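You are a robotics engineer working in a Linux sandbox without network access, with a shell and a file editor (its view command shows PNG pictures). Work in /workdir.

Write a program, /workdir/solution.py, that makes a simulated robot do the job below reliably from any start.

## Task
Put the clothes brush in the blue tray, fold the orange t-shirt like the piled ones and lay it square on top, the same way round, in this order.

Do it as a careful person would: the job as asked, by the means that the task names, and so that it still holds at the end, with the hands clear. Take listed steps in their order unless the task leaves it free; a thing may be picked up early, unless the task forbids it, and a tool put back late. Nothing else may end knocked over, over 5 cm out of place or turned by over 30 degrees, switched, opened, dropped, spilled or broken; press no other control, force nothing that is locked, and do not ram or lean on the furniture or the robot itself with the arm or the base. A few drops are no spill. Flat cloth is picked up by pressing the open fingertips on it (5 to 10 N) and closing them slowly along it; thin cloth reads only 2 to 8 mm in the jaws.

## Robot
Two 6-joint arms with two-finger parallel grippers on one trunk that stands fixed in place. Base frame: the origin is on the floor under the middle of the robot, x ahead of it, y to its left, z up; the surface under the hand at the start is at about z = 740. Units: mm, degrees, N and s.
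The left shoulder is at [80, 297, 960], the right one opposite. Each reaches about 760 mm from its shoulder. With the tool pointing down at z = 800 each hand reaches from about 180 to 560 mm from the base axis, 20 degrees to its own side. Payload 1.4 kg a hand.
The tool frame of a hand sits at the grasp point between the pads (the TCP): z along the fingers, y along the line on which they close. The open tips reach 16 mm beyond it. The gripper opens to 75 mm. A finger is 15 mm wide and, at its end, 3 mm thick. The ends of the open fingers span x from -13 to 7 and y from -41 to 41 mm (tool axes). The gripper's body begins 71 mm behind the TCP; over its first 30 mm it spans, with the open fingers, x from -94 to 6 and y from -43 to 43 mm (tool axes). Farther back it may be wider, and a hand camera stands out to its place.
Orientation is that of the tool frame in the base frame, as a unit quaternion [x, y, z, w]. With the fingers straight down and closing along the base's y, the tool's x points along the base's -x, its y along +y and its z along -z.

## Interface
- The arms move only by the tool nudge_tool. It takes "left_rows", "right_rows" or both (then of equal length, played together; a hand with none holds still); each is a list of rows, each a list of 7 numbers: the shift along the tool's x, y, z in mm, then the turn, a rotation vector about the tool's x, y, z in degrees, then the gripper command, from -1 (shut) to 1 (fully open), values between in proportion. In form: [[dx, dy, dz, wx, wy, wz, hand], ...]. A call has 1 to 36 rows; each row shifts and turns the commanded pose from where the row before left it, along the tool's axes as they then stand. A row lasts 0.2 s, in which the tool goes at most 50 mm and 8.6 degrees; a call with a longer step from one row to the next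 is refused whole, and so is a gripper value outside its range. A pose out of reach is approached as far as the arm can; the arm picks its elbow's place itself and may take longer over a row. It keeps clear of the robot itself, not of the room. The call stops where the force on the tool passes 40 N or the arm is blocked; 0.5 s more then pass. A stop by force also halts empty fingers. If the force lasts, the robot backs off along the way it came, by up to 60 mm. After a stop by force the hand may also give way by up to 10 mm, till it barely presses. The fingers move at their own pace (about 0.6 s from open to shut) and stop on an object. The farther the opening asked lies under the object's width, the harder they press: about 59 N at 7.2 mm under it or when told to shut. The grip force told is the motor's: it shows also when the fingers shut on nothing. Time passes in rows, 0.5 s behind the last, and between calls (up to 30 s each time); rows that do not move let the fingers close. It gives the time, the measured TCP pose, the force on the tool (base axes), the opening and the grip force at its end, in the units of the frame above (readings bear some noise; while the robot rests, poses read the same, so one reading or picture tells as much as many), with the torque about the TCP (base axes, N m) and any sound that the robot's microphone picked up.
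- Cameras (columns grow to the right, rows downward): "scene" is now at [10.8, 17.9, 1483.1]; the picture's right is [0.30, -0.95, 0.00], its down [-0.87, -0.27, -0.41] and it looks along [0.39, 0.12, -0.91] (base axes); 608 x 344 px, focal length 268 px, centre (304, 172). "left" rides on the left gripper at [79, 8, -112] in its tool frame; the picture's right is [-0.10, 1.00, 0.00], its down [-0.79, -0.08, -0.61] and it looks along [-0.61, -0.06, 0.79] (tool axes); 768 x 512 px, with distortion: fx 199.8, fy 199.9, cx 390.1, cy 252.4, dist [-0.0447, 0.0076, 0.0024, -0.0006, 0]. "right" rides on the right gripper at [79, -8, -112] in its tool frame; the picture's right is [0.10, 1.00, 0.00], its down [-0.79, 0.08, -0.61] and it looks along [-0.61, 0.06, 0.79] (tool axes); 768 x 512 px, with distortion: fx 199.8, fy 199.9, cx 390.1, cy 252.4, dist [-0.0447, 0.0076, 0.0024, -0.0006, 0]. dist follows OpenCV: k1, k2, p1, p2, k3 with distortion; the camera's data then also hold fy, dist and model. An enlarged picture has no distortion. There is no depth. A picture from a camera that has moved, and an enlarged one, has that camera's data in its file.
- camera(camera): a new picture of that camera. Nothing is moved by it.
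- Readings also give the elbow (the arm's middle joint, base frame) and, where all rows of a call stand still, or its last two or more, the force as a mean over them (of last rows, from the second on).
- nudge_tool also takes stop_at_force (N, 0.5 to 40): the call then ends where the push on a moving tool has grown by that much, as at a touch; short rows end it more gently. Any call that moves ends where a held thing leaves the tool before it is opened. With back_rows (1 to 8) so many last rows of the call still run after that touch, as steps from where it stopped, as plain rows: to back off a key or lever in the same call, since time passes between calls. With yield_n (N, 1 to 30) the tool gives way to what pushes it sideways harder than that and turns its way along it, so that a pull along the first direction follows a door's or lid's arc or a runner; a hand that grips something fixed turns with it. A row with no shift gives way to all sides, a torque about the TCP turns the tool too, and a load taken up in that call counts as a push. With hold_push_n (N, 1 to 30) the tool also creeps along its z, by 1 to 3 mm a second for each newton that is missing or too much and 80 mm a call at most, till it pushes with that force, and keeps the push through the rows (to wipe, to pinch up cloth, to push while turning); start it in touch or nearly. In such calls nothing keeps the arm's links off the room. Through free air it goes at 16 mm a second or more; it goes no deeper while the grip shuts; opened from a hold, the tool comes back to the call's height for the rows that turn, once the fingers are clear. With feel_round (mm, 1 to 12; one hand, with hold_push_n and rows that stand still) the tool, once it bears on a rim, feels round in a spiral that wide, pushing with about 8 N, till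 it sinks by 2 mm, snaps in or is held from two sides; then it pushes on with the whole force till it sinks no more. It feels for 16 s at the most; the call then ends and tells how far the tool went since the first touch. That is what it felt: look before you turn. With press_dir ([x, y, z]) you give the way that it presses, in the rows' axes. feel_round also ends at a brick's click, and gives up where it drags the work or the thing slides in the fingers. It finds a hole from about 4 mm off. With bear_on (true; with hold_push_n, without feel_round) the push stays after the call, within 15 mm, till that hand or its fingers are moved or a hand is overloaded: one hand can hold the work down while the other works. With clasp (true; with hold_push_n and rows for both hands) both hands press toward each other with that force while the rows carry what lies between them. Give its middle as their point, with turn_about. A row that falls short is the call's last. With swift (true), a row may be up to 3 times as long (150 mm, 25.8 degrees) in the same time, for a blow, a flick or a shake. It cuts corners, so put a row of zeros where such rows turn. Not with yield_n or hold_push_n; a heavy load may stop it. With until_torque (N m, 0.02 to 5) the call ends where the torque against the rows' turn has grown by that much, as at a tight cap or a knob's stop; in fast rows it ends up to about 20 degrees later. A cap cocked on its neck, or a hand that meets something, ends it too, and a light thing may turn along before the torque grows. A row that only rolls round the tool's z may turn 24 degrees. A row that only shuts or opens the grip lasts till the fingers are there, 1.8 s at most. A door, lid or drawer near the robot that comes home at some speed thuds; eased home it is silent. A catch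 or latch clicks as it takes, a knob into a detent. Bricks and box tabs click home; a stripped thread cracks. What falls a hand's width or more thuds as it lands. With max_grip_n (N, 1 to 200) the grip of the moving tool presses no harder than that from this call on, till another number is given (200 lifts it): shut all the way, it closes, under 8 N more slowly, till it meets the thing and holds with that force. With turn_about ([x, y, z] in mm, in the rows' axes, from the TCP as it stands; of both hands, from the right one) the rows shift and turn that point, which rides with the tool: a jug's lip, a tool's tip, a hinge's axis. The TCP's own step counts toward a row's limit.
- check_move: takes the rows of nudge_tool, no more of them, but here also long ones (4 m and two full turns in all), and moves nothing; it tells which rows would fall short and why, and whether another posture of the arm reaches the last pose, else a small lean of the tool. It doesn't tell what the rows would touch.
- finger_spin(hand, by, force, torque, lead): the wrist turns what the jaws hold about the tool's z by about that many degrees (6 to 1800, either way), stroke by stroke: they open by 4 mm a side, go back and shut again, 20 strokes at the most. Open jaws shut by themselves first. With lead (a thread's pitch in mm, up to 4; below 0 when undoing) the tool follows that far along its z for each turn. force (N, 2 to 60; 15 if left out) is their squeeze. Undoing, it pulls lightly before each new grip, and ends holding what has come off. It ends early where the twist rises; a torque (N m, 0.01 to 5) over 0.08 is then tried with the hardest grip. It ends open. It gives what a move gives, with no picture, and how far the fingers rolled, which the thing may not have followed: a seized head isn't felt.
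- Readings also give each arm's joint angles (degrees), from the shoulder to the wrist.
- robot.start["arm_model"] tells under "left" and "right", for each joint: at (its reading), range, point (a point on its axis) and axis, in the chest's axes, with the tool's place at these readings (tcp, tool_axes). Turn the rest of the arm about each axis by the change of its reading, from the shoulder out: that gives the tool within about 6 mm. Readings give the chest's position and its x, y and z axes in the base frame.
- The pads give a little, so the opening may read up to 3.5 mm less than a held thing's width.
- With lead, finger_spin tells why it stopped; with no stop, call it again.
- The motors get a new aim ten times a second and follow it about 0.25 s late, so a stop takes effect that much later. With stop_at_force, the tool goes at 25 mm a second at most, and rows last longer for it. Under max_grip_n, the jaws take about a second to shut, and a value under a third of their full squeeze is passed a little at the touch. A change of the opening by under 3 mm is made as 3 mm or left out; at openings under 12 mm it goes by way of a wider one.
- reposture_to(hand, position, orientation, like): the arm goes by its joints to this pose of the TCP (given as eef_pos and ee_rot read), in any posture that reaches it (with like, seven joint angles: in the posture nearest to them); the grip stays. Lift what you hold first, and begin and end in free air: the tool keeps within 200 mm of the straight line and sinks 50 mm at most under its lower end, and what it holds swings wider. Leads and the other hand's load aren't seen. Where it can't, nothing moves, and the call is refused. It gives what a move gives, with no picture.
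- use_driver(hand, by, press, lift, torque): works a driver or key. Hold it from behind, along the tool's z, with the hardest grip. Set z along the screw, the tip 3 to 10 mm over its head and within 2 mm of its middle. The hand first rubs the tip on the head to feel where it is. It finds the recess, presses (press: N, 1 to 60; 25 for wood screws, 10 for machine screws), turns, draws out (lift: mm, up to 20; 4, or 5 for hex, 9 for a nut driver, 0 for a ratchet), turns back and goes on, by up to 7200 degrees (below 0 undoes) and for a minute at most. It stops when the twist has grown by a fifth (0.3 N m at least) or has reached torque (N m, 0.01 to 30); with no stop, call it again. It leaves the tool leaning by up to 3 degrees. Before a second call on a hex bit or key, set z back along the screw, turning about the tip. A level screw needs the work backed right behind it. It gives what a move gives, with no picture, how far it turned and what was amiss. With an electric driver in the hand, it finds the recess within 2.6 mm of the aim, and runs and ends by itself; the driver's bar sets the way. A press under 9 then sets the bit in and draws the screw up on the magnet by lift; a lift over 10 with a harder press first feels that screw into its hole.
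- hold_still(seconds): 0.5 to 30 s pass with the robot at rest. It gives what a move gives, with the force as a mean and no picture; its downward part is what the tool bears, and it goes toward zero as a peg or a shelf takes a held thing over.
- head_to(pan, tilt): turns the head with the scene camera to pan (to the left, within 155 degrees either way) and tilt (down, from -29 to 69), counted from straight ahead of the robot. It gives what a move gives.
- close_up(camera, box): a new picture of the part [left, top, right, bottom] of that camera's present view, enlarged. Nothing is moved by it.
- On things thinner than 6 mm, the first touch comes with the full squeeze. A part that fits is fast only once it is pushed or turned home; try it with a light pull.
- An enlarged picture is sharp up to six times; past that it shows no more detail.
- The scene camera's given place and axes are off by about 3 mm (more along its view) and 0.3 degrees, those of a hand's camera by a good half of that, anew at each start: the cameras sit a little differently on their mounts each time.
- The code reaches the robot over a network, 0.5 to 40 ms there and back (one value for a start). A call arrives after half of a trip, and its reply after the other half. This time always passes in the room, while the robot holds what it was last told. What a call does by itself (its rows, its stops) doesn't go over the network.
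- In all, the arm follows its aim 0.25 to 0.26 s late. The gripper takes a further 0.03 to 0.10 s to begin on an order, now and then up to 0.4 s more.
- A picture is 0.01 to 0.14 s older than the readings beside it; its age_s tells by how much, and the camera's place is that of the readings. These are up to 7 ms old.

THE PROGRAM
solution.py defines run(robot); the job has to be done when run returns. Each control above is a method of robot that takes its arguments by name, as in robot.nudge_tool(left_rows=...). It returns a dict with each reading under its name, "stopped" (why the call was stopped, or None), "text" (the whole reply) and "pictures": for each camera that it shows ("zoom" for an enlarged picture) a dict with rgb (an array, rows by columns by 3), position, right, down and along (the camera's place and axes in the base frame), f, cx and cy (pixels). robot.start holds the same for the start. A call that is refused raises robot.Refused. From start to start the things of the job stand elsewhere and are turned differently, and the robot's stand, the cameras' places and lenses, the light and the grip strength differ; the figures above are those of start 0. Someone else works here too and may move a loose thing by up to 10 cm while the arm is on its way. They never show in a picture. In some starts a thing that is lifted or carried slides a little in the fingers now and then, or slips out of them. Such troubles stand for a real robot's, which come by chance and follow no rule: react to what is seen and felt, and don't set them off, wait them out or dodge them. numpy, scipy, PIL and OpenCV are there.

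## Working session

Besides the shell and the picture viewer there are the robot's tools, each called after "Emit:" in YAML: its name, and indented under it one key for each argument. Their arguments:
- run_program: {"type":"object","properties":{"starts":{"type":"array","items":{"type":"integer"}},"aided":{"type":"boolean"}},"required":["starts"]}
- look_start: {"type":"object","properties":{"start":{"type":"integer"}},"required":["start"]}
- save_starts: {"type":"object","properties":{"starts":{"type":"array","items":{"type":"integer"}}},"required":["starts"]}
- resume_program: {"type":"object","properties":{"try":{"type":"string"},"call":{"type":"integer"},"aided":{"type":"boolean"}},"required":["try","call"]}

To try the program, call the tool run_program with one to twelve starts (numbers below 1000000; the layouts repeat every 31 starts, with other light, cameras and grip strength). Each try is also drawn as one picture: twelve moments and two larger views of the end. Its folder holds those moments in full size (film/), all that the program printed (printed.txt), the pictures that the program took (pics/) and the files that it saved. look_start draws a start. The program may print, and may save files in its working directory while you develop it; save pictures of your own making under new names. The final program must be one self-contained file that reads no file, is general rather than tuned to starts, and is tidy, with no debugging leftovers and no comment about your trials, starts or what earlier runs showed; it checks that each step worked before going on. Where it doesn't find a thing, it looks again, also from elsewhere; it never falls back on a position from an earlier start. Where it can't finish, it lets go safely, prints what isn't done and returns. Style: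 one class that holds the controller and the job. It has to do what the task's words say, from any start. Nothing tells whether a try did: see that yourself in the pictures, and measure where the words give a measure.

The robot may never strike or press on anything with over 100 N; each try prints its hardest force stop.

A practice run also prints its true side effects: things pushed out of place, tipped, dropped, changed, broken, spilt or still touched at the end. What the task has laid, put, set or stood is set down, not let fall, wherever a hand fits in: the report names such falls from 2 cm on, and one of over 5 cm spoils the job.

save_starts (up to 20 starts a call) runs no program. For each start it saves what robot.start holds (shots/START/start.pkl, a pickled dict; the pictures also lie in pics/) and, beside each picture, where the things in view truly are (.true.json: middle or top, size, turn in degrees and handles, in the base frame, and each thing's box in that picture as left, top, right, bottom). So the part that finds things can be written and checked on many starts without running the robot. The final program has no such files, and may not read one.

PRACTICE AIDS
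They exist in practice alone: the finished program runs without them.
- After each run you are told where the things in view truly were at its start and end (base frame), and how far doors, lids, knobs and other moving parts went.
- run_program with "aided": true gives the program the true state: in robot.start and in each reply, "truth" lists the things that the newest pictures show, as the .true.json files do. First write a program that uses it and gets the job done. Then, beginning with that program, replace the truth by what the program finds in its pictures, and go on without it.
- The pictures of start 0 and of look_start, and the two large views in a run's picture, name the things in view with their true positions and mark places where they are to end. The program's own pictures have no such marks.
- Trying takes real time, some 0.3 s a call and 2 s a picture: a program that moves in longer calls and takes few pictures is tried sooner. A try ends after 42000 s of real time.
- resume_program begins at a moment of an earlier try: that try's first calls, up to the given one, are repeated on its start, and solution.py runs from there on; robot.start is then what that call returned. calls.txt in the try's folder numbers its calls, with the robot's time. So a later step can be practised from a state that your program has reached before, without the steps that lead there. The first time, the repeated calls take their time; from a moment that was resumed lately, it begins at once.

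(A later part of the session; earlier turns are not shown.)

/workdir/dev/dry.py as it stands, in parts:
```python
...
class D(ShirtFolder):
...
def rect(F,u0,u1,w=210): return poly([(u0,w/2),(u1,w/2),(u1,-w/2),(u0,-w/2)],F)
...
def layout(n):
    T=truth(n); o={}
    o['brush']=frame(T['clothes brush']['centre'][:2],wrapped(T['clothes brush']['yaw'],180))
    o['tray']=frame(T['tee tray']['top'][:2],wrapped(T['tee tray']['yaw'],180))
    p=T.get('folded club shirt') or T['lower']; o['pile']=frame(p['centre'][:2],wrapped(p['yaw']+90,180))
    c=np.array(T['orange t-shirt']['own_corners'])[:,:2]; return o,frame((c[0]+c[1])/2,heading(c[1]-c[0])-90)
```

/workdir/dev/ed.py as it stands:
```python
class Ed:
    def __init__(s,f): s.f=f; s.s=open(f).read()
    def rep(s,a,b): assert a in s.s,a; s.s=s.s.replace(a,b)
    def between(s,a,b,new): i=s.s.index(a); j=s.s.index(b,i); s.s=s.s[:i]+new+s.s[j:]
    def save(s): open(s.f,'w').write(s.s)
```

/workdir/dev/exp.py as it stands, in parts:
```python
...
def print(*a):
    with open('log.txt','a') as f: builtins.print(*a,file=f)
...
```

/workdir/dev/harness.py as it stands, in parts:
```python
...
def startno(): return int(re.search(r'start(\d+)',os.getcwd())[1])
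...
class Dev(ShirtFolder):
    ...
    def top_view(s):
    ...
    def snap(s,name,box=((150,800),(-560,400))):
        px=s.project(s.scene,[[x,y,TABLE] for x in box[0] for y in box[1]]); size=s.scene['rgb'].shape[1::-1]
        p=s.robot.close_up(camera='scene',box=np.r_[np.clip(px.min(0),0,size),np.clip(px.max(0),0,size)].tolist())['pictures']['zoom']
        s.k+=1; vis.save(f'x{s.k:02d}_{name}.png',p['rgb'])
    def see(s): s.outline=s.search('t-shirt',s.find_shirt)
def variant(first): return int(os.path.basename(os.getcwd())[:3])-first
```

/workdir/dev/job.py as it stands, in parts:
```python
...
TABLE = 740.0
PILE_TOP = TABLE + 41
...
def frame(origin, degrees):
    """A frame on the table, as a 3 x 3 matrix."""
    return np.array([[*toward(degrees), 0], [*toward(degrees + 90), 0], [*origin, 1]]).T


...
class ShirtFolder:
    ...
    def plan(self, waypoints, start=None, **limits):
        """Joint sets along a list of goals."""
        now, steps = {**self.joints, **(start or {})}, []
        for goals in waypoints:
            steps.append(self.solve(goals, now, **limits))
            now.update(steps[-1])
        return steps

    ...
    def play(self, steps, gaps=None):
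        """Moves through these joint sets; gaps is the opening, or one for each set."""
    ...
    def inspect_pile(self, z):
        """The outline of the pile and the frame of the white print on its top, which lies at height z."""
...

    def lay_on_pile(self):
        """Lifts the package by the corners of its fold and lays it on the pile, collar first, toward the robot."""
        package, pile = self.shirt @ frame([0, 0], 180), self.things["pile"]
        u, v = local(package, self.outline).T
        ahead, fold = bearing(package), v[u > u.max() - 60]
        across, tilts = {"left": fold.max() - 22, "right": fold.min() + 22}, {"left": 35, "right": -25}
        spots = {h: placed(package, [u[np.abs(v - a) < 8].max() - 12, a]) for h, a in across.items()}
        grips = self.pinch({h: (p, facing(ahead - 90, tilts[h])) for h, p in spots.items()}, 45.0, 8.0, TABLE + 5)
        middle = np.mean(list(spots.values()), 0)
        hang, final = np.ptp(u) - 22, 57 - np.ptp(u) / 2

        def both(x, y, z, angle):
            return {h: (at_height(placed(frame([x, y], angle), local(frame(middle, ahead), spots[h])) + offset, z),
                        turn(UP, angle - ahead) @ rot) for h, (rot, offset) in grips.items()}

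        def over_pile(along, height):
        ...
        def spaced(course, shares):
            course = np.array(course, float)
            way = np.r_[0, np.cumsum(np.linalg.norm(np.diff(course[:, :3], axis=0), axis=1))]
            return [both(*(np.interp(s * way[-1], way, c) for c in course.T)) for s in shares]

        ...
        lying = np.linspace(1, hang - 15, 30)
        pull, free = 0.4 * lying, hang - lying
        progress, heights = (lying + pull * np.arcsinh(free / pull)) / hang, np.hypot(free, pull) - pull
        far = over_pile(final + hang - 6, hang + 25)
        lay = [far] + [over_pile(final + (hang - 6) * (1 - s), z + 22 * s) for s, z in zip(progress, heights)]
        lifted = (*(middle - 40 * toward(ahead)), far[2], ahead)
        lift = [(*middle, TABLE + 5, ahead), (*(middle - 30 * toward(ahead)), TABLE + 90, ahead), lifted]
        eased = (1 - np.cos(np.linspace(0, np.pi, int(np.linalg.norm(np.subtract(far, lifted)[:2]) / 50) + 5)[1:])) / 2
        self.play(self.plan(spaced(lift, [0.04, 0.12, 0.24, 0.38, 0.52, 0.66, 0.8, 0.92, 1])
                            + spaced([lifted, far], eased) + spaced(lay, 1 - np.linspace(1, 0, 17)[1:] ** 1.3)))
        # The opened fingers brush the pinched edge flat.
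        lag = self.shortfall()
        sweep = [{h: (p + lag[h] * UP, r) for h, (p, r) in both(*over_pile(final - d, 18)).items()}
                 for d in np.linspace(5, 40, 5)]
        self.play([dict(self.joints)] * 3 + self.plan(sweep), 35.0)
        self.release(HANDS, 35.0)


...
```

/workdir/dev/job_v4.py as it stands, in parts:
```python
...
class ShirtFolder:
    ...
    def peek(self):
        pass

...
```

View /workdir/dev/t.png

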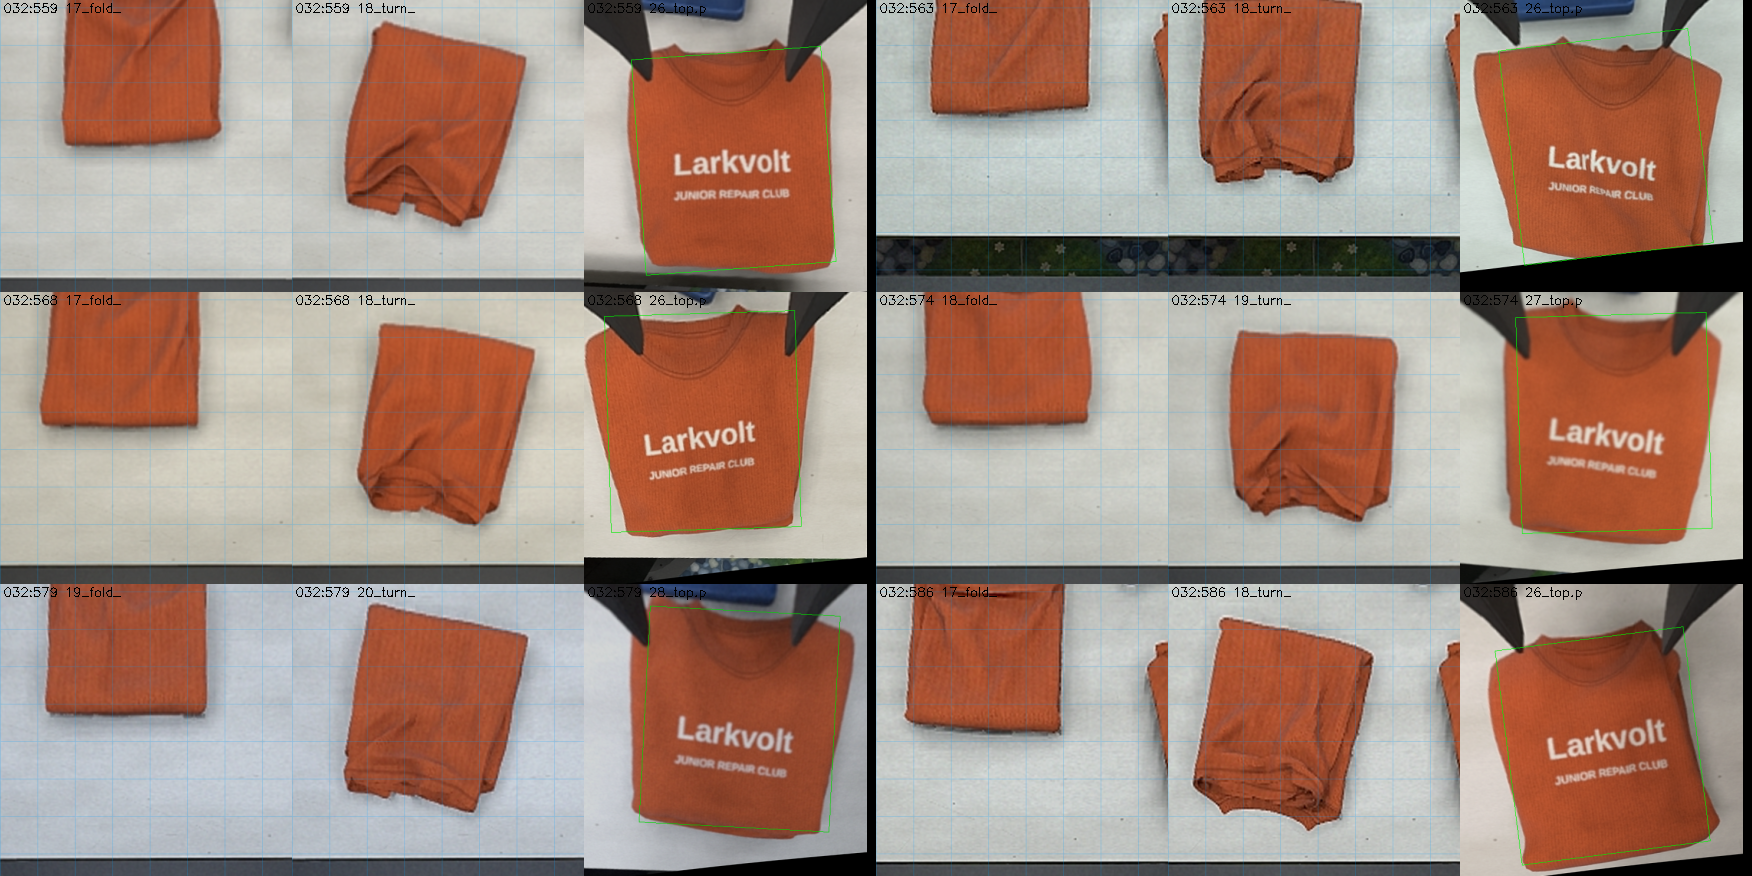

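```bash
cd /workdir/dev; ls -lt | head -70; ls /workdir /workdir/runs | head -80
```

```text
total 19840
-rw-r--r-- 1 agent agent 2062113 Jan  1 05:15 t.png
-rw-r--r-- 1 agent agent   48444 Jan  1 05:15 job_v5.py
-rw-r--r-- 1 agent agent   48444 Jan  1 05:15 job.py
drwxr-xr-x 2 agent agent    4096 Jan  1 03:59 __pycache__
-rw-r--r-- 1 agent agent    1297 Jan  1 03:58 t1.py
-rw-r--r-- 1 agent agent    3380 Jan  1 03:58 dry.py
-rw-r--r-- 1 agent agent    8351 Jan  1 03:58 harness.py
-rw-r--r-- 1 agent agent   48653 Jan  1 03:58 job_v4.py
-rw-r--r-- 1 agent agent   46735 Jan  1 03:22 job_v3.py
-rw-r--r-- 1 agent agent     247 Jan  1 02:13 ed.py
-rw-r--r-- 1 agent agent   45007 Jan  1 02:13 job_v2.py
-rw-r--r-- 1 agent agent     271 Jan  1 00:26 lg.sh
-rw-r--r-- 1 agent agent     142 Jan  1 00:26 full.py
-rw-r--r-- 1 agent agent   44904 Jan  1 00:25 job_v1.py
-rw-r--r-- 1 agent agent  748574 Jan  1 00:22 u.png
-rw-r--r-- 1 agent agent     498 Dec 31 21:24 t5.py
-rw-r--r-- 1 agent agent     700 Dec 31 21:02 t4.py
-rw-r--r-- 1 agent agent    2700 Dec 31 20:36 e2.py
drwxr-xr-x 2 agent agent    4096 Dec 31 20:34 tmp
-rw-r--r-- 1 agent agent    1493 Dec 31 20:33 row.py
-rw-r--r-- 1 agent agent     623 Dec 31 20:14 t3.py
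-rw-r--r-- 1 agent agent     671 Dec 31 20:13 t2.py
-rw-r--r-- 1 agent agent    1047 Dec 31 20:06 tmp_tray.py
-rw-r--r-- 1 agent agent   15840 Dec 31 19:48 exp.py
-rw-r--r-- 1 agent agent     859 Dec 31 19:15 crop.py
-rw-r--r-- 1 agent agent   15520 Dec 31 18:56 core.py
-rw-r--r-- 1 agent agent    4884 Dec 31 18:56 col.py
-rw-r--r-- 1 agent agent   14208 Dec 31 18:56 core_old.py
-rw-r--r-- 1 agent agent    1343 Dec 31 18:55 colmodel.pkl
-rw-r--r-- 1 agent agent    4033 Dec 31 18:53 colfit.py
-rw-r--r-- 1 agent agent    1343 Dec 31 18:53 colmodel_mir.pkl
-rw-r--r-- 1 agent agent 7183137 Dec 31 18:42 colq.pkl
-rw-r--r-- 1 agent agent    9478 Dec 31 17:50 lib.py
-rwxr-xr-x 1 agent agent     332 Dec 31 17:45 multi.sh
-rw-r--r-- 1 agent agent     785 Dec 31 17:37 mont.py
-rw-r--r-- 1 agent agent    1647 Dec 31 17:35 vis.py
-rw-r--r-- 1 agent agent    2250 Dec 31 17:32 kin.py
-rw-r--r-- 1 agent agent 2225696 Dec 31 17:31 m24.png
-rw-r--r-- 1 agent agent 2557610 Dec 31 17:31 m16.png
-rw-r--r-- 1 agent agent 2537782 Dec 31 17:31 m8.png
-rw-r--r-- 1 agent agent 2525538 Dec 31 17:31 m0.png
-rw-r--r-- 1 agent agent    1075 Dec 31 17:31 summ.py
/workdir:
dev
pics
runs
shots
solution.py
start0

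/workdir/runs:
002_start1
004_start0
005_start0
006_start124
006_start31
006_start62
006_start93
007_start155
007_start186
007_start217
007_start248
007_start279
008_start124
008_start31
008_start62
008_start93
009_start2
010_start3
010_start34
010_start65
010_start96
011_start104
011_start11
011_start135
011_start166
011_start42
011_start73
012_start11
013_start11
013_start42
013_start73
014_start11
014_start42
015_start123
015_start154
015_start185
015_start30
015_start61
015_start92
016_start92
017_start92
018_start216
018_start247
018_start278
018_start309
018_start340
018_start371
018_start402
018_start433
019_start465
019_start468
019_start471
019_start477
019_start481
019_start489
020_start481
021_start481
022_start481
023_start481
024_start496
024_start499
024_start500
024_start502
024_start508
024_start512
025_start529
025_start531
025_start536
025_start539
025_start545
025_start551
```

Emit:
run_program:
  starts: [590]

```text
start 590: the program ran to its end; ended at 215 s after 83 calls; force stops 0; side effects: none; picture: runs/033_start590/film.png
truly, at the start (base frame, mm): clothes brush middle [270.0, -142.0, 757.0], turned -10.0 degrees; tee tray top [542.0, -237.0, 744.0], turned -95.0 degrees; orange t-shirt middle [454.0, 190.0, 742.0], its own corners (two of the hem, then the upper outer ends) [[204.0, -5.0, 742.0], [185.0, 359.0, 743.0], [567.0, 471.0, 743.0], [595.0, -77.0, 743.0]], the middle of its top edge [678.0, 202.0, 742.0], 100% lying open; folded club shirt middle [310.0, -307.0, 771.0], turned -86.0 degrees; folded club shirt middle [311.0, -313.0, 750.0], turned -89.0 degrees; blue tray middle [542.0, -237.0, 751.0], turned -95.0 degrees; paper tape roll middle [224.0, 510.0, 752.0], turned -90.0 degrees
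truly, at the end (base frame, mm): clothes brush middle [544.0, -225.0, 761.0], turned 87.0 degrees; tee tray top [542.0, -237.0, 744.0], turned -95.0 degrees; orange t-shirt middle [306.0, -320.0, 792.0], its own corners (two of the hem, then the upper outer ends) [[431.0, -223.0, 789.0], [427.0, -372.0, 791.0], [320.0, -279.0, 792.0], [353.0, -342.0, 791.0]], the middle of its top edge [423.0, -311.0, 789.0], 29% lying open; paper tape roll middle [224.0, 510.0, 752.0], turned -90.0 degrees; remote middle [249.0, -670.0, 749.0], turned -10.0 degrees; preamp middle [389.0, -680.0, 751.0], turned -98.0 degrees; mailer left inner wall middle [306.0, -791.0, 741.0], turned to 0.0 degrees (shut 90.0, open 0.0); folded club shirt middle [310.0, -307.0, 771.0], turned -86.0 degrees; folded club shirt middle [311.0, -313.0, 750.0], turned -89.0 degrees; mailer left wall top middle [306.0, -825.0, 741.0], turned to 0.0 degrees (shut 90.0, open 0.0); mailer left outer wall middle [306.0, -860.0, 741.0], turned to -0.0 degrees (shut 90.0, open 0.0); badge carton middle [614.0, -470.0, 770.0], turned -90.0 degrees; mailer left front ear middle [217.0, -869.0, 741.0], turned to -0.0 degrees (shut 90.0, open 0.0); mailer left back ear middle [395.0, -869.0, 741.0], turned to 0.0 degrees (shut 90.0, open 0.0); mailer left lid wing middle [486.0, -880.0, 741.0], turned to 0.0 degrees (shut 90.0, open 0.0)
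truly, parts that move: mailer left inner wall turns from 90 (shut) to 0 (open) degrees: 0 at the start, 0 to 0 on the way, 0 at the end; mailer left wall top turns from 90 (shut) to 0 (open) degrees: 0 at the start, 0 to 0 on the way, 0 at the end; mailer left outer wall turns from 90 (shut) to 0 (open) degrees: -0 at the start, -0 to -0 on the way, -0 at the end; mailer left lid wing turns from 90 (shut) to 0 (open) degrees: 0 at the start, 0 to 0 on the way, 0 at the end; mailer left back ear turns from 90 (shut) to 0 (open) degrees: 0 at the start, 0 to 0 on the way, 0 at the end; mailer left front ear turns from 90 (shut) to 0 (open) degrees: -0 at the start, -0 to -0 on the way, -0 at the end
```

View /workdir/runs/033_start590/film.png

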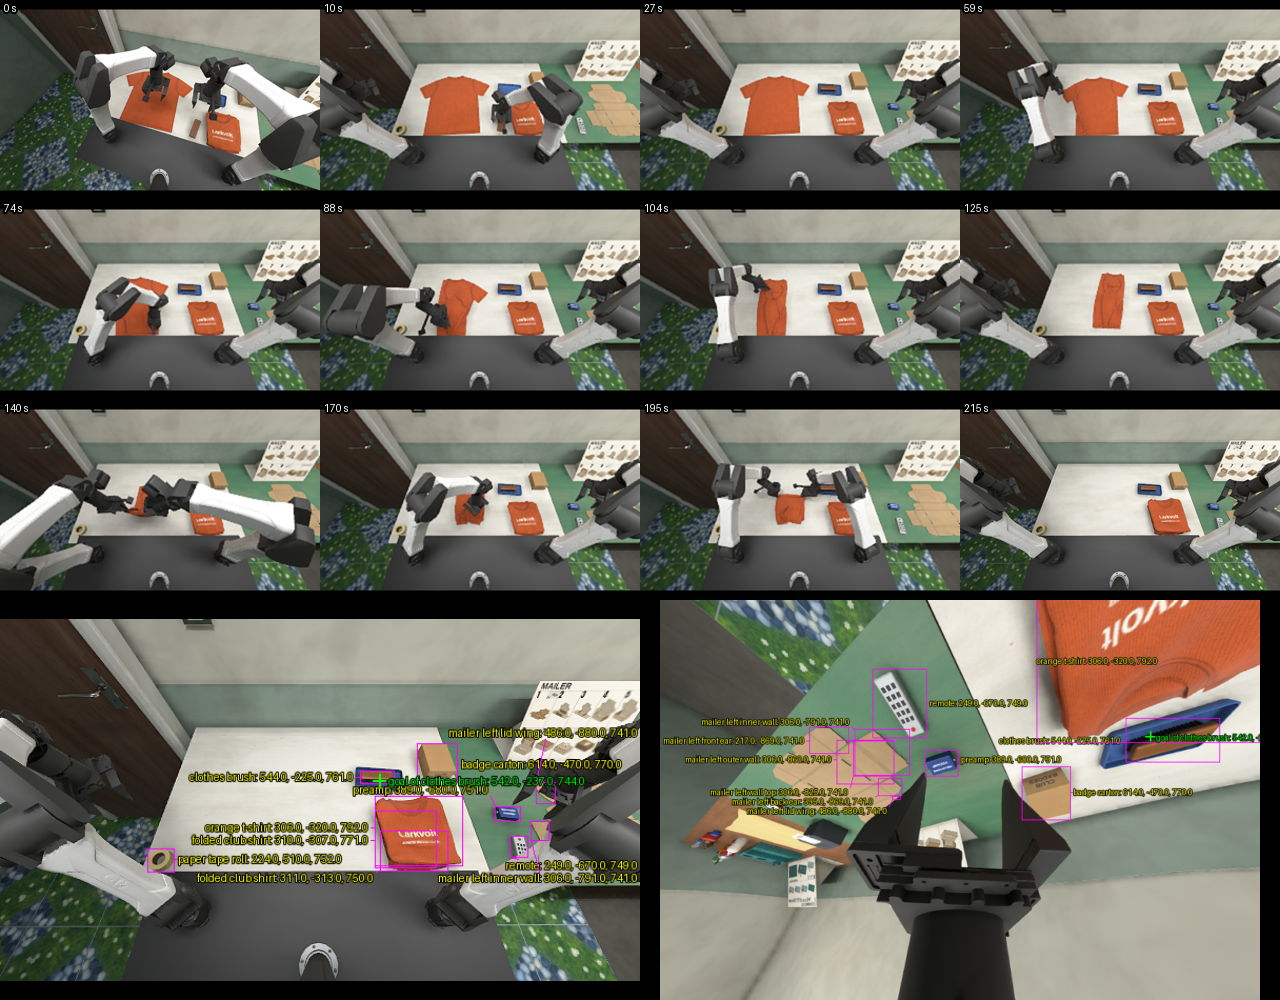

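```bash
cd /workdir; cat runs/033_start590/printed.txt; ls runs/033_start590/film runs/033_start590/pics | tail -30; grep -n "^def \|^    def " dev/exp.py dev/e2.py | cut -c1-150
```

```text
054_left.json
054_left.png
060_zoom.json
060_zoom.png
066_zoom.json
066_zoom.png
069_zoom.json
069_zoom.png
070_left.json
070_left.png
071_right.json
071_right.png
075_zoom.json
075_zoom.png
081_zoom.json
081_zoom.png
090_zoom.json
090_zoom.png
091_zoom.json
091_zoom.png
093_zoom.json
093_zoom.png
094_left.json
094_left.png
095_right.json
095_right.png
104_zoom.json
104_zoom.png
105_zoom.json
105_zoom.png
dev/exp.py:4:def print(*a):
dev/exp.py:6:def startno():
dev/exp.py:10:    def __init__(s,robot):
dev/exp.py:14:    def played(s,hs):
dev/exp.py:23:    def keep(s,name,im):
dev/exp.py:25:    def snap(s,name,cam='scene',box=((150,950),(-500,500))):
dev/exp.py:27:    def look(s,name,z=745,box=(170,770,-300,450),rng=((180,800),(-560,560))):
dev/exp.py:31:    def pinch(s,goals,gap=30,force=7,z=TABLE+1):
dev/exp.py:45:    def release(s,hs,gap=25.,back=18,rise=10):
dev/exp.py:49:    def fold_over(s,h,A,B,R0,roll=50,k=0.75,zend=14):
dev/exp.py:56:def edge_pts(K,O,U,side,us):
dev/exp.py:58:def flat_frame(K):
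dev/exp.py:62:def strip_frame(K,U0=np.array([1.,0])):
dev/exp.py:70:def sides(c,hem_u=35,hem_extra=0,tip_extra=0):
dev/exp.py:81:def side_frame(K,side,U0):
dev/exp.py:89:def side_fold(c,K,side,U0,goal=None,edge=(117,117),k=0.8,lag=0,hem_u=18,slack=6,cuff=0.2,roll=45,zend=14):
dev/exp.py:113:def half_fold(c,K,grip='side',lift=245,over=0,pitch=0,bow=15,U0=np.array([1.,0])):
dev/exp.py:120:    def both(u,z,pitch=0): return {h:(at_height(O+u*U+vs[h]*W,TABLE+z),lean(U,pitch)@got[h][1]) for h in HANDS}
dev/exp.py:133:def bye(c):
dev/exp.py:137:def box_of(K,U0):
dev/exp.py:142:def twist(c,h,P,deg,shift=(0,0),force=5,gap=75.,z=TABLE+14,yaw0=None):
dev/exp.py:153:def carry(c,K,U0,pile,pang,gap=45,inset=12,side=20,start=15,end=22,zend=22,bow=25,tl=38,hang=222,snap=True):
dev/exp.py:160:    def both(m,a,z): return {h:(at_height(m+s*half*left_of(toward(a)),z),turn(UP,a-a0)@got[h][1]) for h,s in (('left',1),('right',-1))}
dev/exp.py:161:    def go(seq,pace):
dev/exp.py:178:def look_pile(c,name,pile):
dev/exp.py:182:def register(old,new,T=None):
dev/exp.py:194:def motion(a,b,deg):
dev/exp.py:196:def deep_point(K,d,inset):
dev/exp.py:200:    def __init__(s,c):
dev/exp.py:203:    def at(s,u,v): return (s.F@[u,v,1])[:2]
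dev/exp.py:204:    def local(s,P): return (P-s.F[:2,2])@s.F[:2,:2]
dev/exp.py:206:    def ang(s): return heading(s.F[:2,0])
dev/exp.py:207:    def dir(s,deg): return toward(s.ang+deg)
dev/exp.py:208:    def top(s,v):
dev/exp.py:210:    def edges(s,side,us):
dev/exp.py:212:    def look(s,name,T=None):
dev/exp.py:217:def tilt_for(c,h,P,lo=0): return float(np.clip((np.linalg.norm(P-c.arms[h]['points'][0][:2])-440)/5.2,lo,42))
dev/exp.py:218:def flip(c,h,A,B,d,yawA,yawB,roll=45,k=0.8,zend=14):
dev/exp.py:227:def side1(c,S,side,vb=47,e=120,du=0,k=0.9,ya=35,yb=-25,hu=24):
dev/exp.py:235:def slide(c,spots,T,force=4,gap=75.,z=TABLE+4):
dev/exp.py:239:    def at(a,dz=0):
dev/e2.py:2:def follow(c,goal,course,pace=20):
dev/e2.py:5:def lay_course(pile,hang,ang,end=15,start=25,zend=22,mu=0.4,top=PILE_TOP):
dev/e2.py:11:def one_hand(c,gap=45.,inset=12):
dev/e2.py:19:def roll_turn(c,force,total=-200,goal=(380,50),loops=1,r=55,z=TABLE+3,gap=75.):
dev/e2.py:28:def drag_turn(c,lift=60,total=-185,goal=(400,60),gap=45.):
```

```bash
cd /workdir/dev; python - <<'E'
from ed import Ed
e=Ed('job.py')
e.rep('def lay_on_pile(self):','def lay_on_pile(self, side=22, gap=45.0, spread=0.0, peek=None):')
e.rep('{"left": fold.max() - 22, "right": fold.min() + 22}','{"left": fold.max() - side, "right": fold.min() + side}')
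e.rep('for h, p in spots.items()}, 45.0, 8.0, TABLE + 5)','for h, p in spots.items()}, gap, 8.0, TABLE + 5)')
e.rep('''        self.play(self.plan(spaced(lift, [0.04, 0.12, 0.24, 0.38, 0.52, 0.66, 0.8, 0.92, 1])
                            + spaced([lifted, far], eased) + spaced(lay, 1 - np.linspace(1, 0, 17)[1:] ** 1.3)))
''','''        self.play(self.plan(spaced(lift, [0.04, 0.12, 0.24, 0.38, 0.52, 0.66, 0.8, 0.92, 1])))
        peek and peek("hang")
        self.play(self.plan(spaced([lifted, far], eased)))
        peek and peek("over")
        self.play(self.plan(spaced(lay, 1 - np.linspace(1, 0, 17)[1:] ** 1.3)))
        peek and peek("held")
''')
e.save()
E
cat > ../solution.py <<'E'
import sys; sys.path.insert(0,'/workdir/dev')
from harness import *
def run(robot):
    V=variant(34); st=startno()
    c=Dev(robot,(f'032_start{st}','turned')); c.see()
    c.lay_on_pile(side=[50,50,62,62][V],peek=lambda n:c.snap(n,((150,750),(-560,300)))); c.inspect_pile(PILE_TOP+12); c.top_view()
E
cat dry.py | head -60; cat t1.py
```

```text
"""offline stand-in for the robot: plays rows exactly, to see what the planner does"""
import pickle,numpy as np,json,traceback
from job import *
class Rob:
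    start=pickle.load(open('/workdir/shots/0/start.pkl','rb'))
    class Refused(Exception): pass
class D(ShirtFolder):
    verbose=False; lim=(4,25,-5,30)
    def plan(s,w,start=None,**k):
        st=ShirtFolder.plan(s,w,start,**k)
        if 'margin' not in k and w:
            s.miss=max(s.miss,max(np.linalg.norm(s.pose(h,q[h])[0]-g[h][0]) for q,g in zip(st,w) for h in g))
            for h in w[0]: s.dR[h]=max(s.dR[h],max(np.degrees(np.linalg.norm(rotvec(s.pose(h,q[h])[1].T@g[h][1]))) for q,g in zip(st,w)))
        return st
    def reach(s,g,**k):
        q=ShirtFolder.reach(s,g,**k)
        if k:
            s.miss=max(s.miss,max(np.linalg.norm(s.pose(h,q[h])[0]-g[h][0]) for h in g))
            for h in g: s.dR[h]=max(s.dR[h],np.degrees(np.linalg.norm(rotvec(s.pose(h,q[h])[1].T@g[h][1]))))
        return q
    def __init__(s):
        s.miss=0; s.dR=dict(left=0,right=0); ShirtFolder.__init__(s,Rob()); s.joints.update(s.rest); s.rows=0; s.name=''
        for h in HANDS: s.aim[h]=[a[0] for a in s.forward(h,s.rest[h])[:2]]
    def play(s,steps,gaps=None):
        rows,ends=s.rows_for(steps,gaps if isinstance(gaps,list) else [gaps]*len(steps)); worst=99; jump=0
        for st in steps:
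            jump=max(jump,max(np.degrees(np.abs(st[h]-s.joints[h])).max() for h in st))
            s.joints.update(st); worst=min(worst,s.room({h:s.forward(h,s.joints[h])[2] for h in HANDS}).min())
        s.aim.update(ends[-1][0]); s.state=dict(s.state,left_grip_width=3,right_grip_width=38); s.rows+=len(ends)
        fr=[x.name for x in traceback.extract_stack()[:-1] if x.name not in('attempt','<module>')]
        if s.verbose or s.miss>s.lim[0] or max(s.dR.values())>s.lim[1] or worst<s.lim[2] or jump>s.lim[3]:
            print(f"   {s.name} {'/'.join(fr[-2:])}: rows {len(ends)} room {worst:.0f} miss {s.miss:.0f} dR {s.dR['left']:.0f}/{s.dR['right']:.0f} jump {jump:.0f}")
        s.miss=0; s.dR=dict(left=0,right=0)
    def moved(s,*a): return False
    def shortfall(s): return {h:np.zeros(3) for h in HANDS}
    def collar_drag(s,e): return e
    def sight_error(s,*a): return np.zeros(2)
def poly(P,F):
    P=np.array(P,float); P=np.vstack([P,P[:1]])
    return placed(F,np.vstack([np.linspace(a,b,int(np.linalg.norm(a-b))+1) for a,b in zip(P,P[1:])]))
def flat(F):
    P=np.array([(0,0),(0,182),(291,185),(281,222),(380,275),(492,56),(477,0)],float); return poly(np.vstack([P,P[-2:0:-1]*[1,-1]]),F)
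def rect(F,u0,u1,w=210): return poly([(u0,w/2),(u1,w/2),(u1,-w/2),(u0,-w/2)],F)
def truth(n):
    T={}
    for f in ('scene','left','right'):
        for t in json.load(open(f'/workdir/shots/{n%31}/pics/000_{f}.true.json'))['things']:
            if t['name']=='folded club shirt' and t['centre'][2]<765: t['name']='lower'
            T.setdefault(t['name'],t)
    return T
def layout(n):
    T=truth(n); o={}
    o['brush']=frame(T['clothes brush']['centre'][:2],wrapped(T['clothes brush']['yaw'],180))
    o['tray']=frame(T['tee tray']['top'][:2],wrapped(T['tee tray']['yaw'],180))
    p=T.get('folded club shirt') or T['lower']; o['pile']=frame(p['centre'][:2],wrapped(p['yaw']+90,180))
    c=np.array(T['orange t-shirt']['own_corners'])[:,:2]; return o,frame((c[0]+c[1])/2,heading(c[1]-c[0])-90)
from dry import *
import sys
for n in map(int,sys.argv[1:]):
    c=D(); c.things,F=layout(n); print(n,F[:2,2].round(),c.things['pile'][:2,2])
    c.name='brush'; c.move_brush({'brush':0,'tray':0}); c.park()
    c.search=lambda *a:flat(F)
    def side(s):
        c.outline=flat(c.shirt); c.name=f'hem{s}'
        c.flip(s,placed(c.shirt,[24,s*170]),[24,s*(2*HEM_LINE[s]-170)],0,0,0.8); c.park(); c.name=f'sleeve{s}'
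        u,v=c.cuffs[s]; c.flip(s,placed(c.shirt,[u-35,v-s*33]),[u,2*s*SLEEVE_LINE[s]-v],35,-25,0.65); c.park(); c.shirt=frame([-6,0],0)@c.shirt
        if s<0: c.outline=poly([(0,90),(485,105),(485,-105),(0,-90)],c.shirt)
        c.name='slide'
    def follow(m): c.shirt=m@c.shirt; c.outline=placed(m,c.outline); c.park(); print('   slid to',c.shirt[:2,2].round())
    def half(): c.name='half'; c.lay_hem_on_collar(); c.park()
    c.follow_shirt=follow; c.fold_side=side; c.fold_in_half=half; c.fold_shirt()
    goal=np.array([max(365,c.front+150),max(40,c.things['pile'][1,2]+312)]); P=placed(c.shirt,[250,0]); c.name='twist'
    c.slide({'left':(P,heading((P+goal)/2-c.shoulder('left'))+105)},frame(goal,-210)@frame(-P,0),-210,120); c.park()
    for a in (170,185):
        c.shirt=frame(goal,a); c.outline=rect(c.shirt,-125,125); c.name=f'carry{a}'; c.lay_on_pile(); c.park()
```

```bash
cd /workdir/dev; cat > t6.py <<'E'
from dry import *
import sys
D.lim=(3,15,-3,30)
for n in (5,10,16,21,24):
  for side in (22,50,62):
    c=D(); c.things,F=layout(n); c.front=F[0,2]-42
    goal=np.array([max(365,c.front+150),max(40,c.things['pile'][1,2]+312)])
    print(n,side,c.things['pile'][:2,2])
    c.shirt=frame(goal,172); c.outline=rect(c.shirt,-125,125); c.name=''; c.lay_on_pile(side=side)
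E
python t6.py
```

```text
5 22 [ 421. -230.]
    lay_on_pile: rows 12 room 82 miss 0 dR 29/29 jump 10
    lay_on_pile: rows 16 room 69 miss 0 dR 26/25 jump 12
5 50 [ 421. -230.]
    lay_on_pile: rows 12 room 40 miss 0 dR 33/28 jump 11
    lay_on_pile: rows 16 room 28 miss 0 dR 30/24 jump 10
5 62 [ 421. -230.]
    lay_on_pile: rows 11 room 35 miss 0 dR 35/28 jump 11
    lay_on_pile: rows 16 room 24 miss 0 dR 31/24 jump 9
10 22 [ 362. -289.]
    lay_on_pile: rows 12 room 74 miss 0 dR 32/21 jump 11
    lay_on_pile: rows 16 room 68 miss 0 dR 29/17 jump 10
10 50 [ 362. -289.]
    lay_on_pile: rows 12 room 50 miss 0 dR 36/21 jump 11
    lay_on_pile: rows 16 room 48 miss 0 dR 33/18 jump 10
10 62 [ 362. -289.]
    lay_on_pile: rows 12 room 38 miss 0 dR 39/21 jump 11
    lay_on_pile: rows 16 room 33 miss 0 dR 35/18 jump 9
16 22 [ 366. -425.]
    lay_on_pile: rows 21 room 96 miss 3 dR 71/35 jump 15
    lay_on_pile: rows 17 room 72 miss 1 dR 65/31 jump 14
16 50 [ 366. -425.]
    lay_on_pile: rows 24 room 52 miss 24 dR 83/33 jump 26
    lay_on_pile: rows 22 room 70 miss 20 dR 77/29 jump 19
    lay_on_pile: rows 8 room 33 miss 0 dR 20/0 jump 2
16 62 [ 366. -425.]
    lay_on_pile: rows 23 room 38 miss 34 dR 85/32 jump 23
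    lay_on_pile: rows 20 room 55 miss 30 dR 83/29 jump 23
    lay_on_pile: rows 8 room 32 miss 0 dR 24/0 jump 2
21 22 [ 370. -341.]
    lay_on_pile: rows 14 room 97 miss 0 dR 48/25 jump 13
    lay_on_pile: rows 16 room 79 miss 0 dR 44/21 jump 7
21 50 [ 370. -341.]
    lay_on_pile: rows 14 room 52 miss 0 dR 54/24 jump 14
    lay_on_pile: rows 16 room 53 miss 0 dR 50/21 jump 8
21 62 [ 370. -341.]
    lay_on_pile: rows 16 room 38 miss 0 dR 58/24 jump 14
    lay_on_pile: rows 16 room 41 miss 0 dR 54/20 jump 9
24 22 [ 366. -231.]
    lay_on_pile: rows 10 room 77 miss 0 dR 24/20 jump 10
    lay_on_pile: rows 16 room 68 miss 0 dR 20/17 jump 13
24 50 [ 366. -231.]
    lay_on_pile/pinch: rows 27 room 26 miss 0 dR 0/15 jump 9
    lay_on_pile: rows 10 room 35 miss 0 dR 27/20 jump 10
    lay_on_pile: rows 16 room 28 miss 0 dR 24/16 jump 13
24 62 [ 366. -231.]
    lay_on_pile: rows 10 room 32 miss 0 dR 29/21 jump 10
    lay_on_pile: rows 16 room 26 miss 0 dR 25/17 jump 10
```

Emit:
resume_program:
  try: "032_start563"
  call: 69

```text
start 563: the program crashed; ended at 171 s after 6 calls; force stops 0; side effects: club tee is still touched; picture: runs/034_start563/film.png
truly, at the start (base frame, mm): clothes brush middle [395.0, -33.0, 757.0], turned 177.0 degrees; tee tray top [640.0, -183.0, 744.0], turned -87.0 degrees; orange t-shirt middle [554.0, 240.0, 742.0], its own corners (two of the hem, then the upper outer ends) [[304.0, 45.0, 742.0], [285.0, 409.0, 743.0], [667.0, 521.0, 743.0], [695.0, -27.0, 743.0]], the middle of its top edge [778.0, 252.0, 742.0], 100% lying open; folded club shirt middle [421.0, -230.0, 771.0], turned -83.0 degrees; folded club shirt middle [424.0, -234.0, 750.0], turned -86.0 degrees
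truly, at the end (base frame, mm): clothes brush middle [648.0, -174.0, 761.0], turned 88.0 degrees; tee tray top [640.0, -183.0, 744.0], turned -87.0 degrees; orange t-shirt middle [453.0, 99.0, 751.0], its own corners (two of the hem, then the upper outer ends) [[322.0, 123.0, 742.0], [331.0, 64.0, 745.0], [436.0, 155.0, 746.0], [435.0, 48.0, 749.0]], the middle of its top edge [337.0, 97.0, 742.0], 26% lying open; blue tray middle [640.0, -183.0, 751.0], turned -87.0 degrees; folded club shirt middle [421.0, -230.0, 771.0], turned -83.0 degrees; folded club shirt middle [424.0, -234.0, 750.0], turned -86.0 degrees
truly, parts that move: mailer left inner wall turns from 90 (shut) to 0 (open) degrees: 0 at the start, 0 to 0 on the way, 0 at the end; mailer left wall top turns from 90 (shut) to 0 (open) degrees: 0 at the start, 0 to 0 on the way, 0 at the end; mailer left front ear turns from 90 (shut) to 0 (open) degrees: -0 at the start, -0 to -0 on the way, -0 at the end; mailer left outer wall turns from 90 (shut) to 0 (open) degrees: -0 at the start, -0 to -0 on the way, -0 at the end; mailer left back ear turns from 90 (shut) to 0 (open) degrees: 0 at the start, 0 to 0 on the way, 0 at the end; mailer left lid wing turns from 90 (shut) to 0 (open) degrees: 0 at the start, 0 to 0 on the way, 0 at the end
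Traceback (most recent call last):
  File "solution.py", line 6, in run
    c.lay_on_pile(side=[50,50,62,62][V],peek=lambda n:c.snap(n,((150,750),(-560,300)))); c.inspect_pile(PILE_TOP+12); c.top_view()
    ~~~~~~~~~~~~~^^^^^^^^^^^^^^^^^^^^^^^^^^^^^^^^^^^^^^^^^^^^^^^^^^^^^^^^^^^^^^^^^^^^^^
  File "/workdir/dev/job.py", line 871, in lay_on_pile
    grips = self.pinch({h: (p, facing(ahead - 90, tilts[h])) for h, p in spots.items()}, gap, 8.0, TABLE + 5)
  File "/workdir/dev/job.py", line 450, in pinch
    self.play(steps + [self.pressed(down, force + 1.5 * miss)] * (len(gaps) - len(steps)), gaps)
    ~~~~~~~~~^^^^^^^^^^^^^^^^^^^^^^^^^^^^^^^^^^^^^^^^^^^^^^^^^^^^^^^^^^^^^^^^^^^^^^^^^^^^^^^^^^^
  File "/workdir/dev/job.py", line 390, in play
    raise Setback(self.state["stopped"])
job.Setback: stopped in row 15 (left hand): the held thing left the tool; the commanded pose is now the measured one
```

Emit:
resume_program:
  try: "032_start568"
  call: 76

```text
start 568: the program ran to its end; ended at 248 s after 19 calls; force stops 0; side effects: none; picture: runs/035_start568/film.png
truly, at the start (base frame, mm): clothes brush middle [348.0, -11.0, 757.0], turned 12.0 degrees; tee tray top [599.0, -212.0, 744.0], turned -114.0 degrees; orange t-shirt middle [504.0, 240.0, 742.0], its own corners (two of the hem, then the upper outer ends) [[254.0, 45.0, 742.0], [235.0, 409.0, 743.0], [617.0, 521.0, 743.0], [645.0, -27.0, 743.0]], the middle of its top edge [728.0, 252.0, 742.0], 100% lying open; folded club shirt middle [362.0, -289.0, 771.0], turned -89.0 degrees; folded club shirt middle [360.0, -297.0, 750.0], turned -92.0 degrees; blue tray middle [599.0, -212.0, 751.0], turned -114.0 degrees; paper tape roll middle [274.0, 560.0, 752.0], turned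 -90.0 degrees
truly, at the end (base frame, mm): clothes brush middle [605.0, -195.0, 761.0], turned -108.0 degrees; tee tray top [599.0, -212.0, 744.0], turned -114.0 degrees; orange t-shirt middle [371.0, -278.0, 795.0], its own corners (two of the hem, then the upper outer ends) [[490.0, -221.0, 786.0], [493.0, -331.0, 779.0], [420.0, -238.0, 809.0], [417.0, -307.0, 792.0]], the middle of its top edge [485.0, -268.0, 787.0], 26% lying open; paper tape roll middle [274.0, 560.0, 752.0], turned -90.0 degrees; remote middle [299.0, -620.0, 749.0], turned -10.0 degrees; preamp middle [439.0, -630.0, 751.0], turned -98.0 degrees; mailer left inner wall middle [356.0, -741.0, 741.0], turned to 0.0 degrees (shut 90.0, open 0.0); folded club shirt middle [362.0, -289.0, 771.0], turned -89.0 degrees; folded club shirt middle [360.0, -297.0, 750.0], turned -92.0 degrees; mailer left wall top middle [356.0, -775.0, 741.0], turned to 0.0 degrees (shut 90.0, open 0.0); mailer left outer wall middle [356.0, -810.0, 741.0], turned to -0.0 degrees (shut 90.0, open 0.0); mailer left front ear middle [267.0, -819.0, 741.0], turned to -0.0 degrees (shut 90.0, open 0.0); mailer left back ear middle [445.0, -819.0, 741.0], turned to 0.0 degrees (shut 90.0, open 0.0); badge carton middle [664.0, -420.0, 770.0], turned -90.0 degrees; mailer left lid wing middle [536.0, -830.0, 741.0], turned to 0.0 degrees (shut 90.0, open 0.0)
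truly, parts that move: mailer left inner wall turns from 90 (shut) to 0 (open) degrees: 0 at the start, 0 to 0 on the way, 0 at the end; mailer left wall top turns from 90 (shut) to 0 (open) degrees: 0 at the start, 0 to 0 on the way, 0 at the end; mailer left outer wall turns from 90 (shut) to 0 (open) degrees: -0 at the start, -0 to -0 on the way, -0 at the end; mailer left back ear turns from 90 (shut) to 0 (open) degrees: 0 at the start, 0 to 0 on the way, 0 at the end; mailer left lid wing turns from 90 (shut) to 0 (open) degrees: 0 at the start, 0 to 0 on the way, 0 at the end; mailer left front ear turns from 90 (shut) to 0 (open) degrees: -0 at the start, -0 to -0 on the way, -0 at the end
```

```bash
cd /workdir/dev; cut -c1-230 ../runs/034_start563/log.txt; cut -c1-230 ../runs/035_start568/log.txt; python row.py 035 all 'hang,over,held,top' 0 420 0 520 0.9 4
```

```text
package [440. 102.] -2.0 [250. 208.] fill 0.9
71 [165.3/21] pinch  | l [553 152 754] z[ 0.02 -0.57 -0.82] F[3 1 7] w45.0 | r [552  43 757] z[ 0.61 -0.22 -0.76] F[-4 -3  7] w45.0
sight left [548. 150.] [-2.  8.]
sight right [550.  45.] [11.  4.]
75 [170.8/129] pinch stopped in row 15 (left hand): the held thing left the tool; the commanded pose is now the measured one | l [542 151 757] z[-0.02 -0.61 -0.79] F[1 0 1] w13.6 | r [569  44 760] z[ 0.68 -0.24 -0.69] F[1 2 0] w13
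      ! stopped in row 15 (left hand): the held thing left the tool; the commanded pose is now the measured one
package [383.  49.] -9.6 [248. 205.] fill 0.907
78 [214.2/17] pinch  | l [501  85 751] z[-0.08 -0.56 -0.83] F[-1  2  5] w45.0 | r [485 -20 757] z[ 0.02  0.45 -0.89] F[-1 -1  7] w44.6
sight left [500.  82.] [-8.  6.]
sight right [482. -22.] [-12.   1.]
82 [223.9/246] pinch  | l [487  86 749] z[-0.11 -0.58 -0.81] F[0 1 9] w7.1 | r [467 -17 755] z[-0.02  0.47 -0.88] F[ 0 -2 11] w6.5
83 [226.3/305] lay_on_pile  | l [ 453   94 1025] z[-0.02 -0.6  -0.8 ] F[ 8 -1  3] w6.8 | r [ 429  -12 1037] z[-0.01  0.46 -0.89] F[-6 -2 -3] w5.9
85 [229.5/378] lay_on_pile  | l [ 502 -225 1033] z[ 0.33 -0.85 -0.42] F[ 2 -1  2] w6.5 | r [ 503 -339 1033] z[ 0.29  0.37 -0.88] F[-4  2 -3] w5.9
87 [233.4/482] lay_on_pile  | l [ 289 -240  808] z[ 0.03 -0.58 -0.82] F[1 2 2] w6.5 | r [ 290 -349  809] z[-0.07  0.43 -0.9 ] F[1 1 2] w5.6
89 [235.8/556] lay_on_pile  | l [ 256 -244  796] z[ 0.05 -0.58 -0.81] F[ 3 -4  0] w35.6 | r [ 247 -348  795] z[-0.09  0.44 -0.89] F[ 2 -2 -2] w34.7
90 [237.9/602] release  | l [ 242 -208  882] z[ 0.02 -0.57 -0.82] F[ 1 -3  0] w35.6 | r [ 250 -373  890] z[-0.1   0.44 -0.89] F[ 0  2 -2] w34.7
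91 [244.0/605] park  | l [314 560 940] z[ 0.15  0.1  -0.98] F[4 4 2] w75.0 | r [ 310 -553  947] z[ 0.14 -0.09 -0.99] F[-2  3 -3] w74.7
stack print ([-2.0, 10.0], 4.5) far,left [17. 14.] near,right [ 11. -15.]
93 [246.3/608] top_view  | r [ 401 -295  932] z[-0.13  0.01 -0.99] F[-4  0 -1] w74.7
TOP size [255. 225.] box [253. 224.] angle -1.2 cam [ -26.   -9. 1070.]
95 [248.3/610] park  | r [ 310 -558  942] z[ 0.13 -0.1  -0.99] F[ 1 -1  1] w74.7
```

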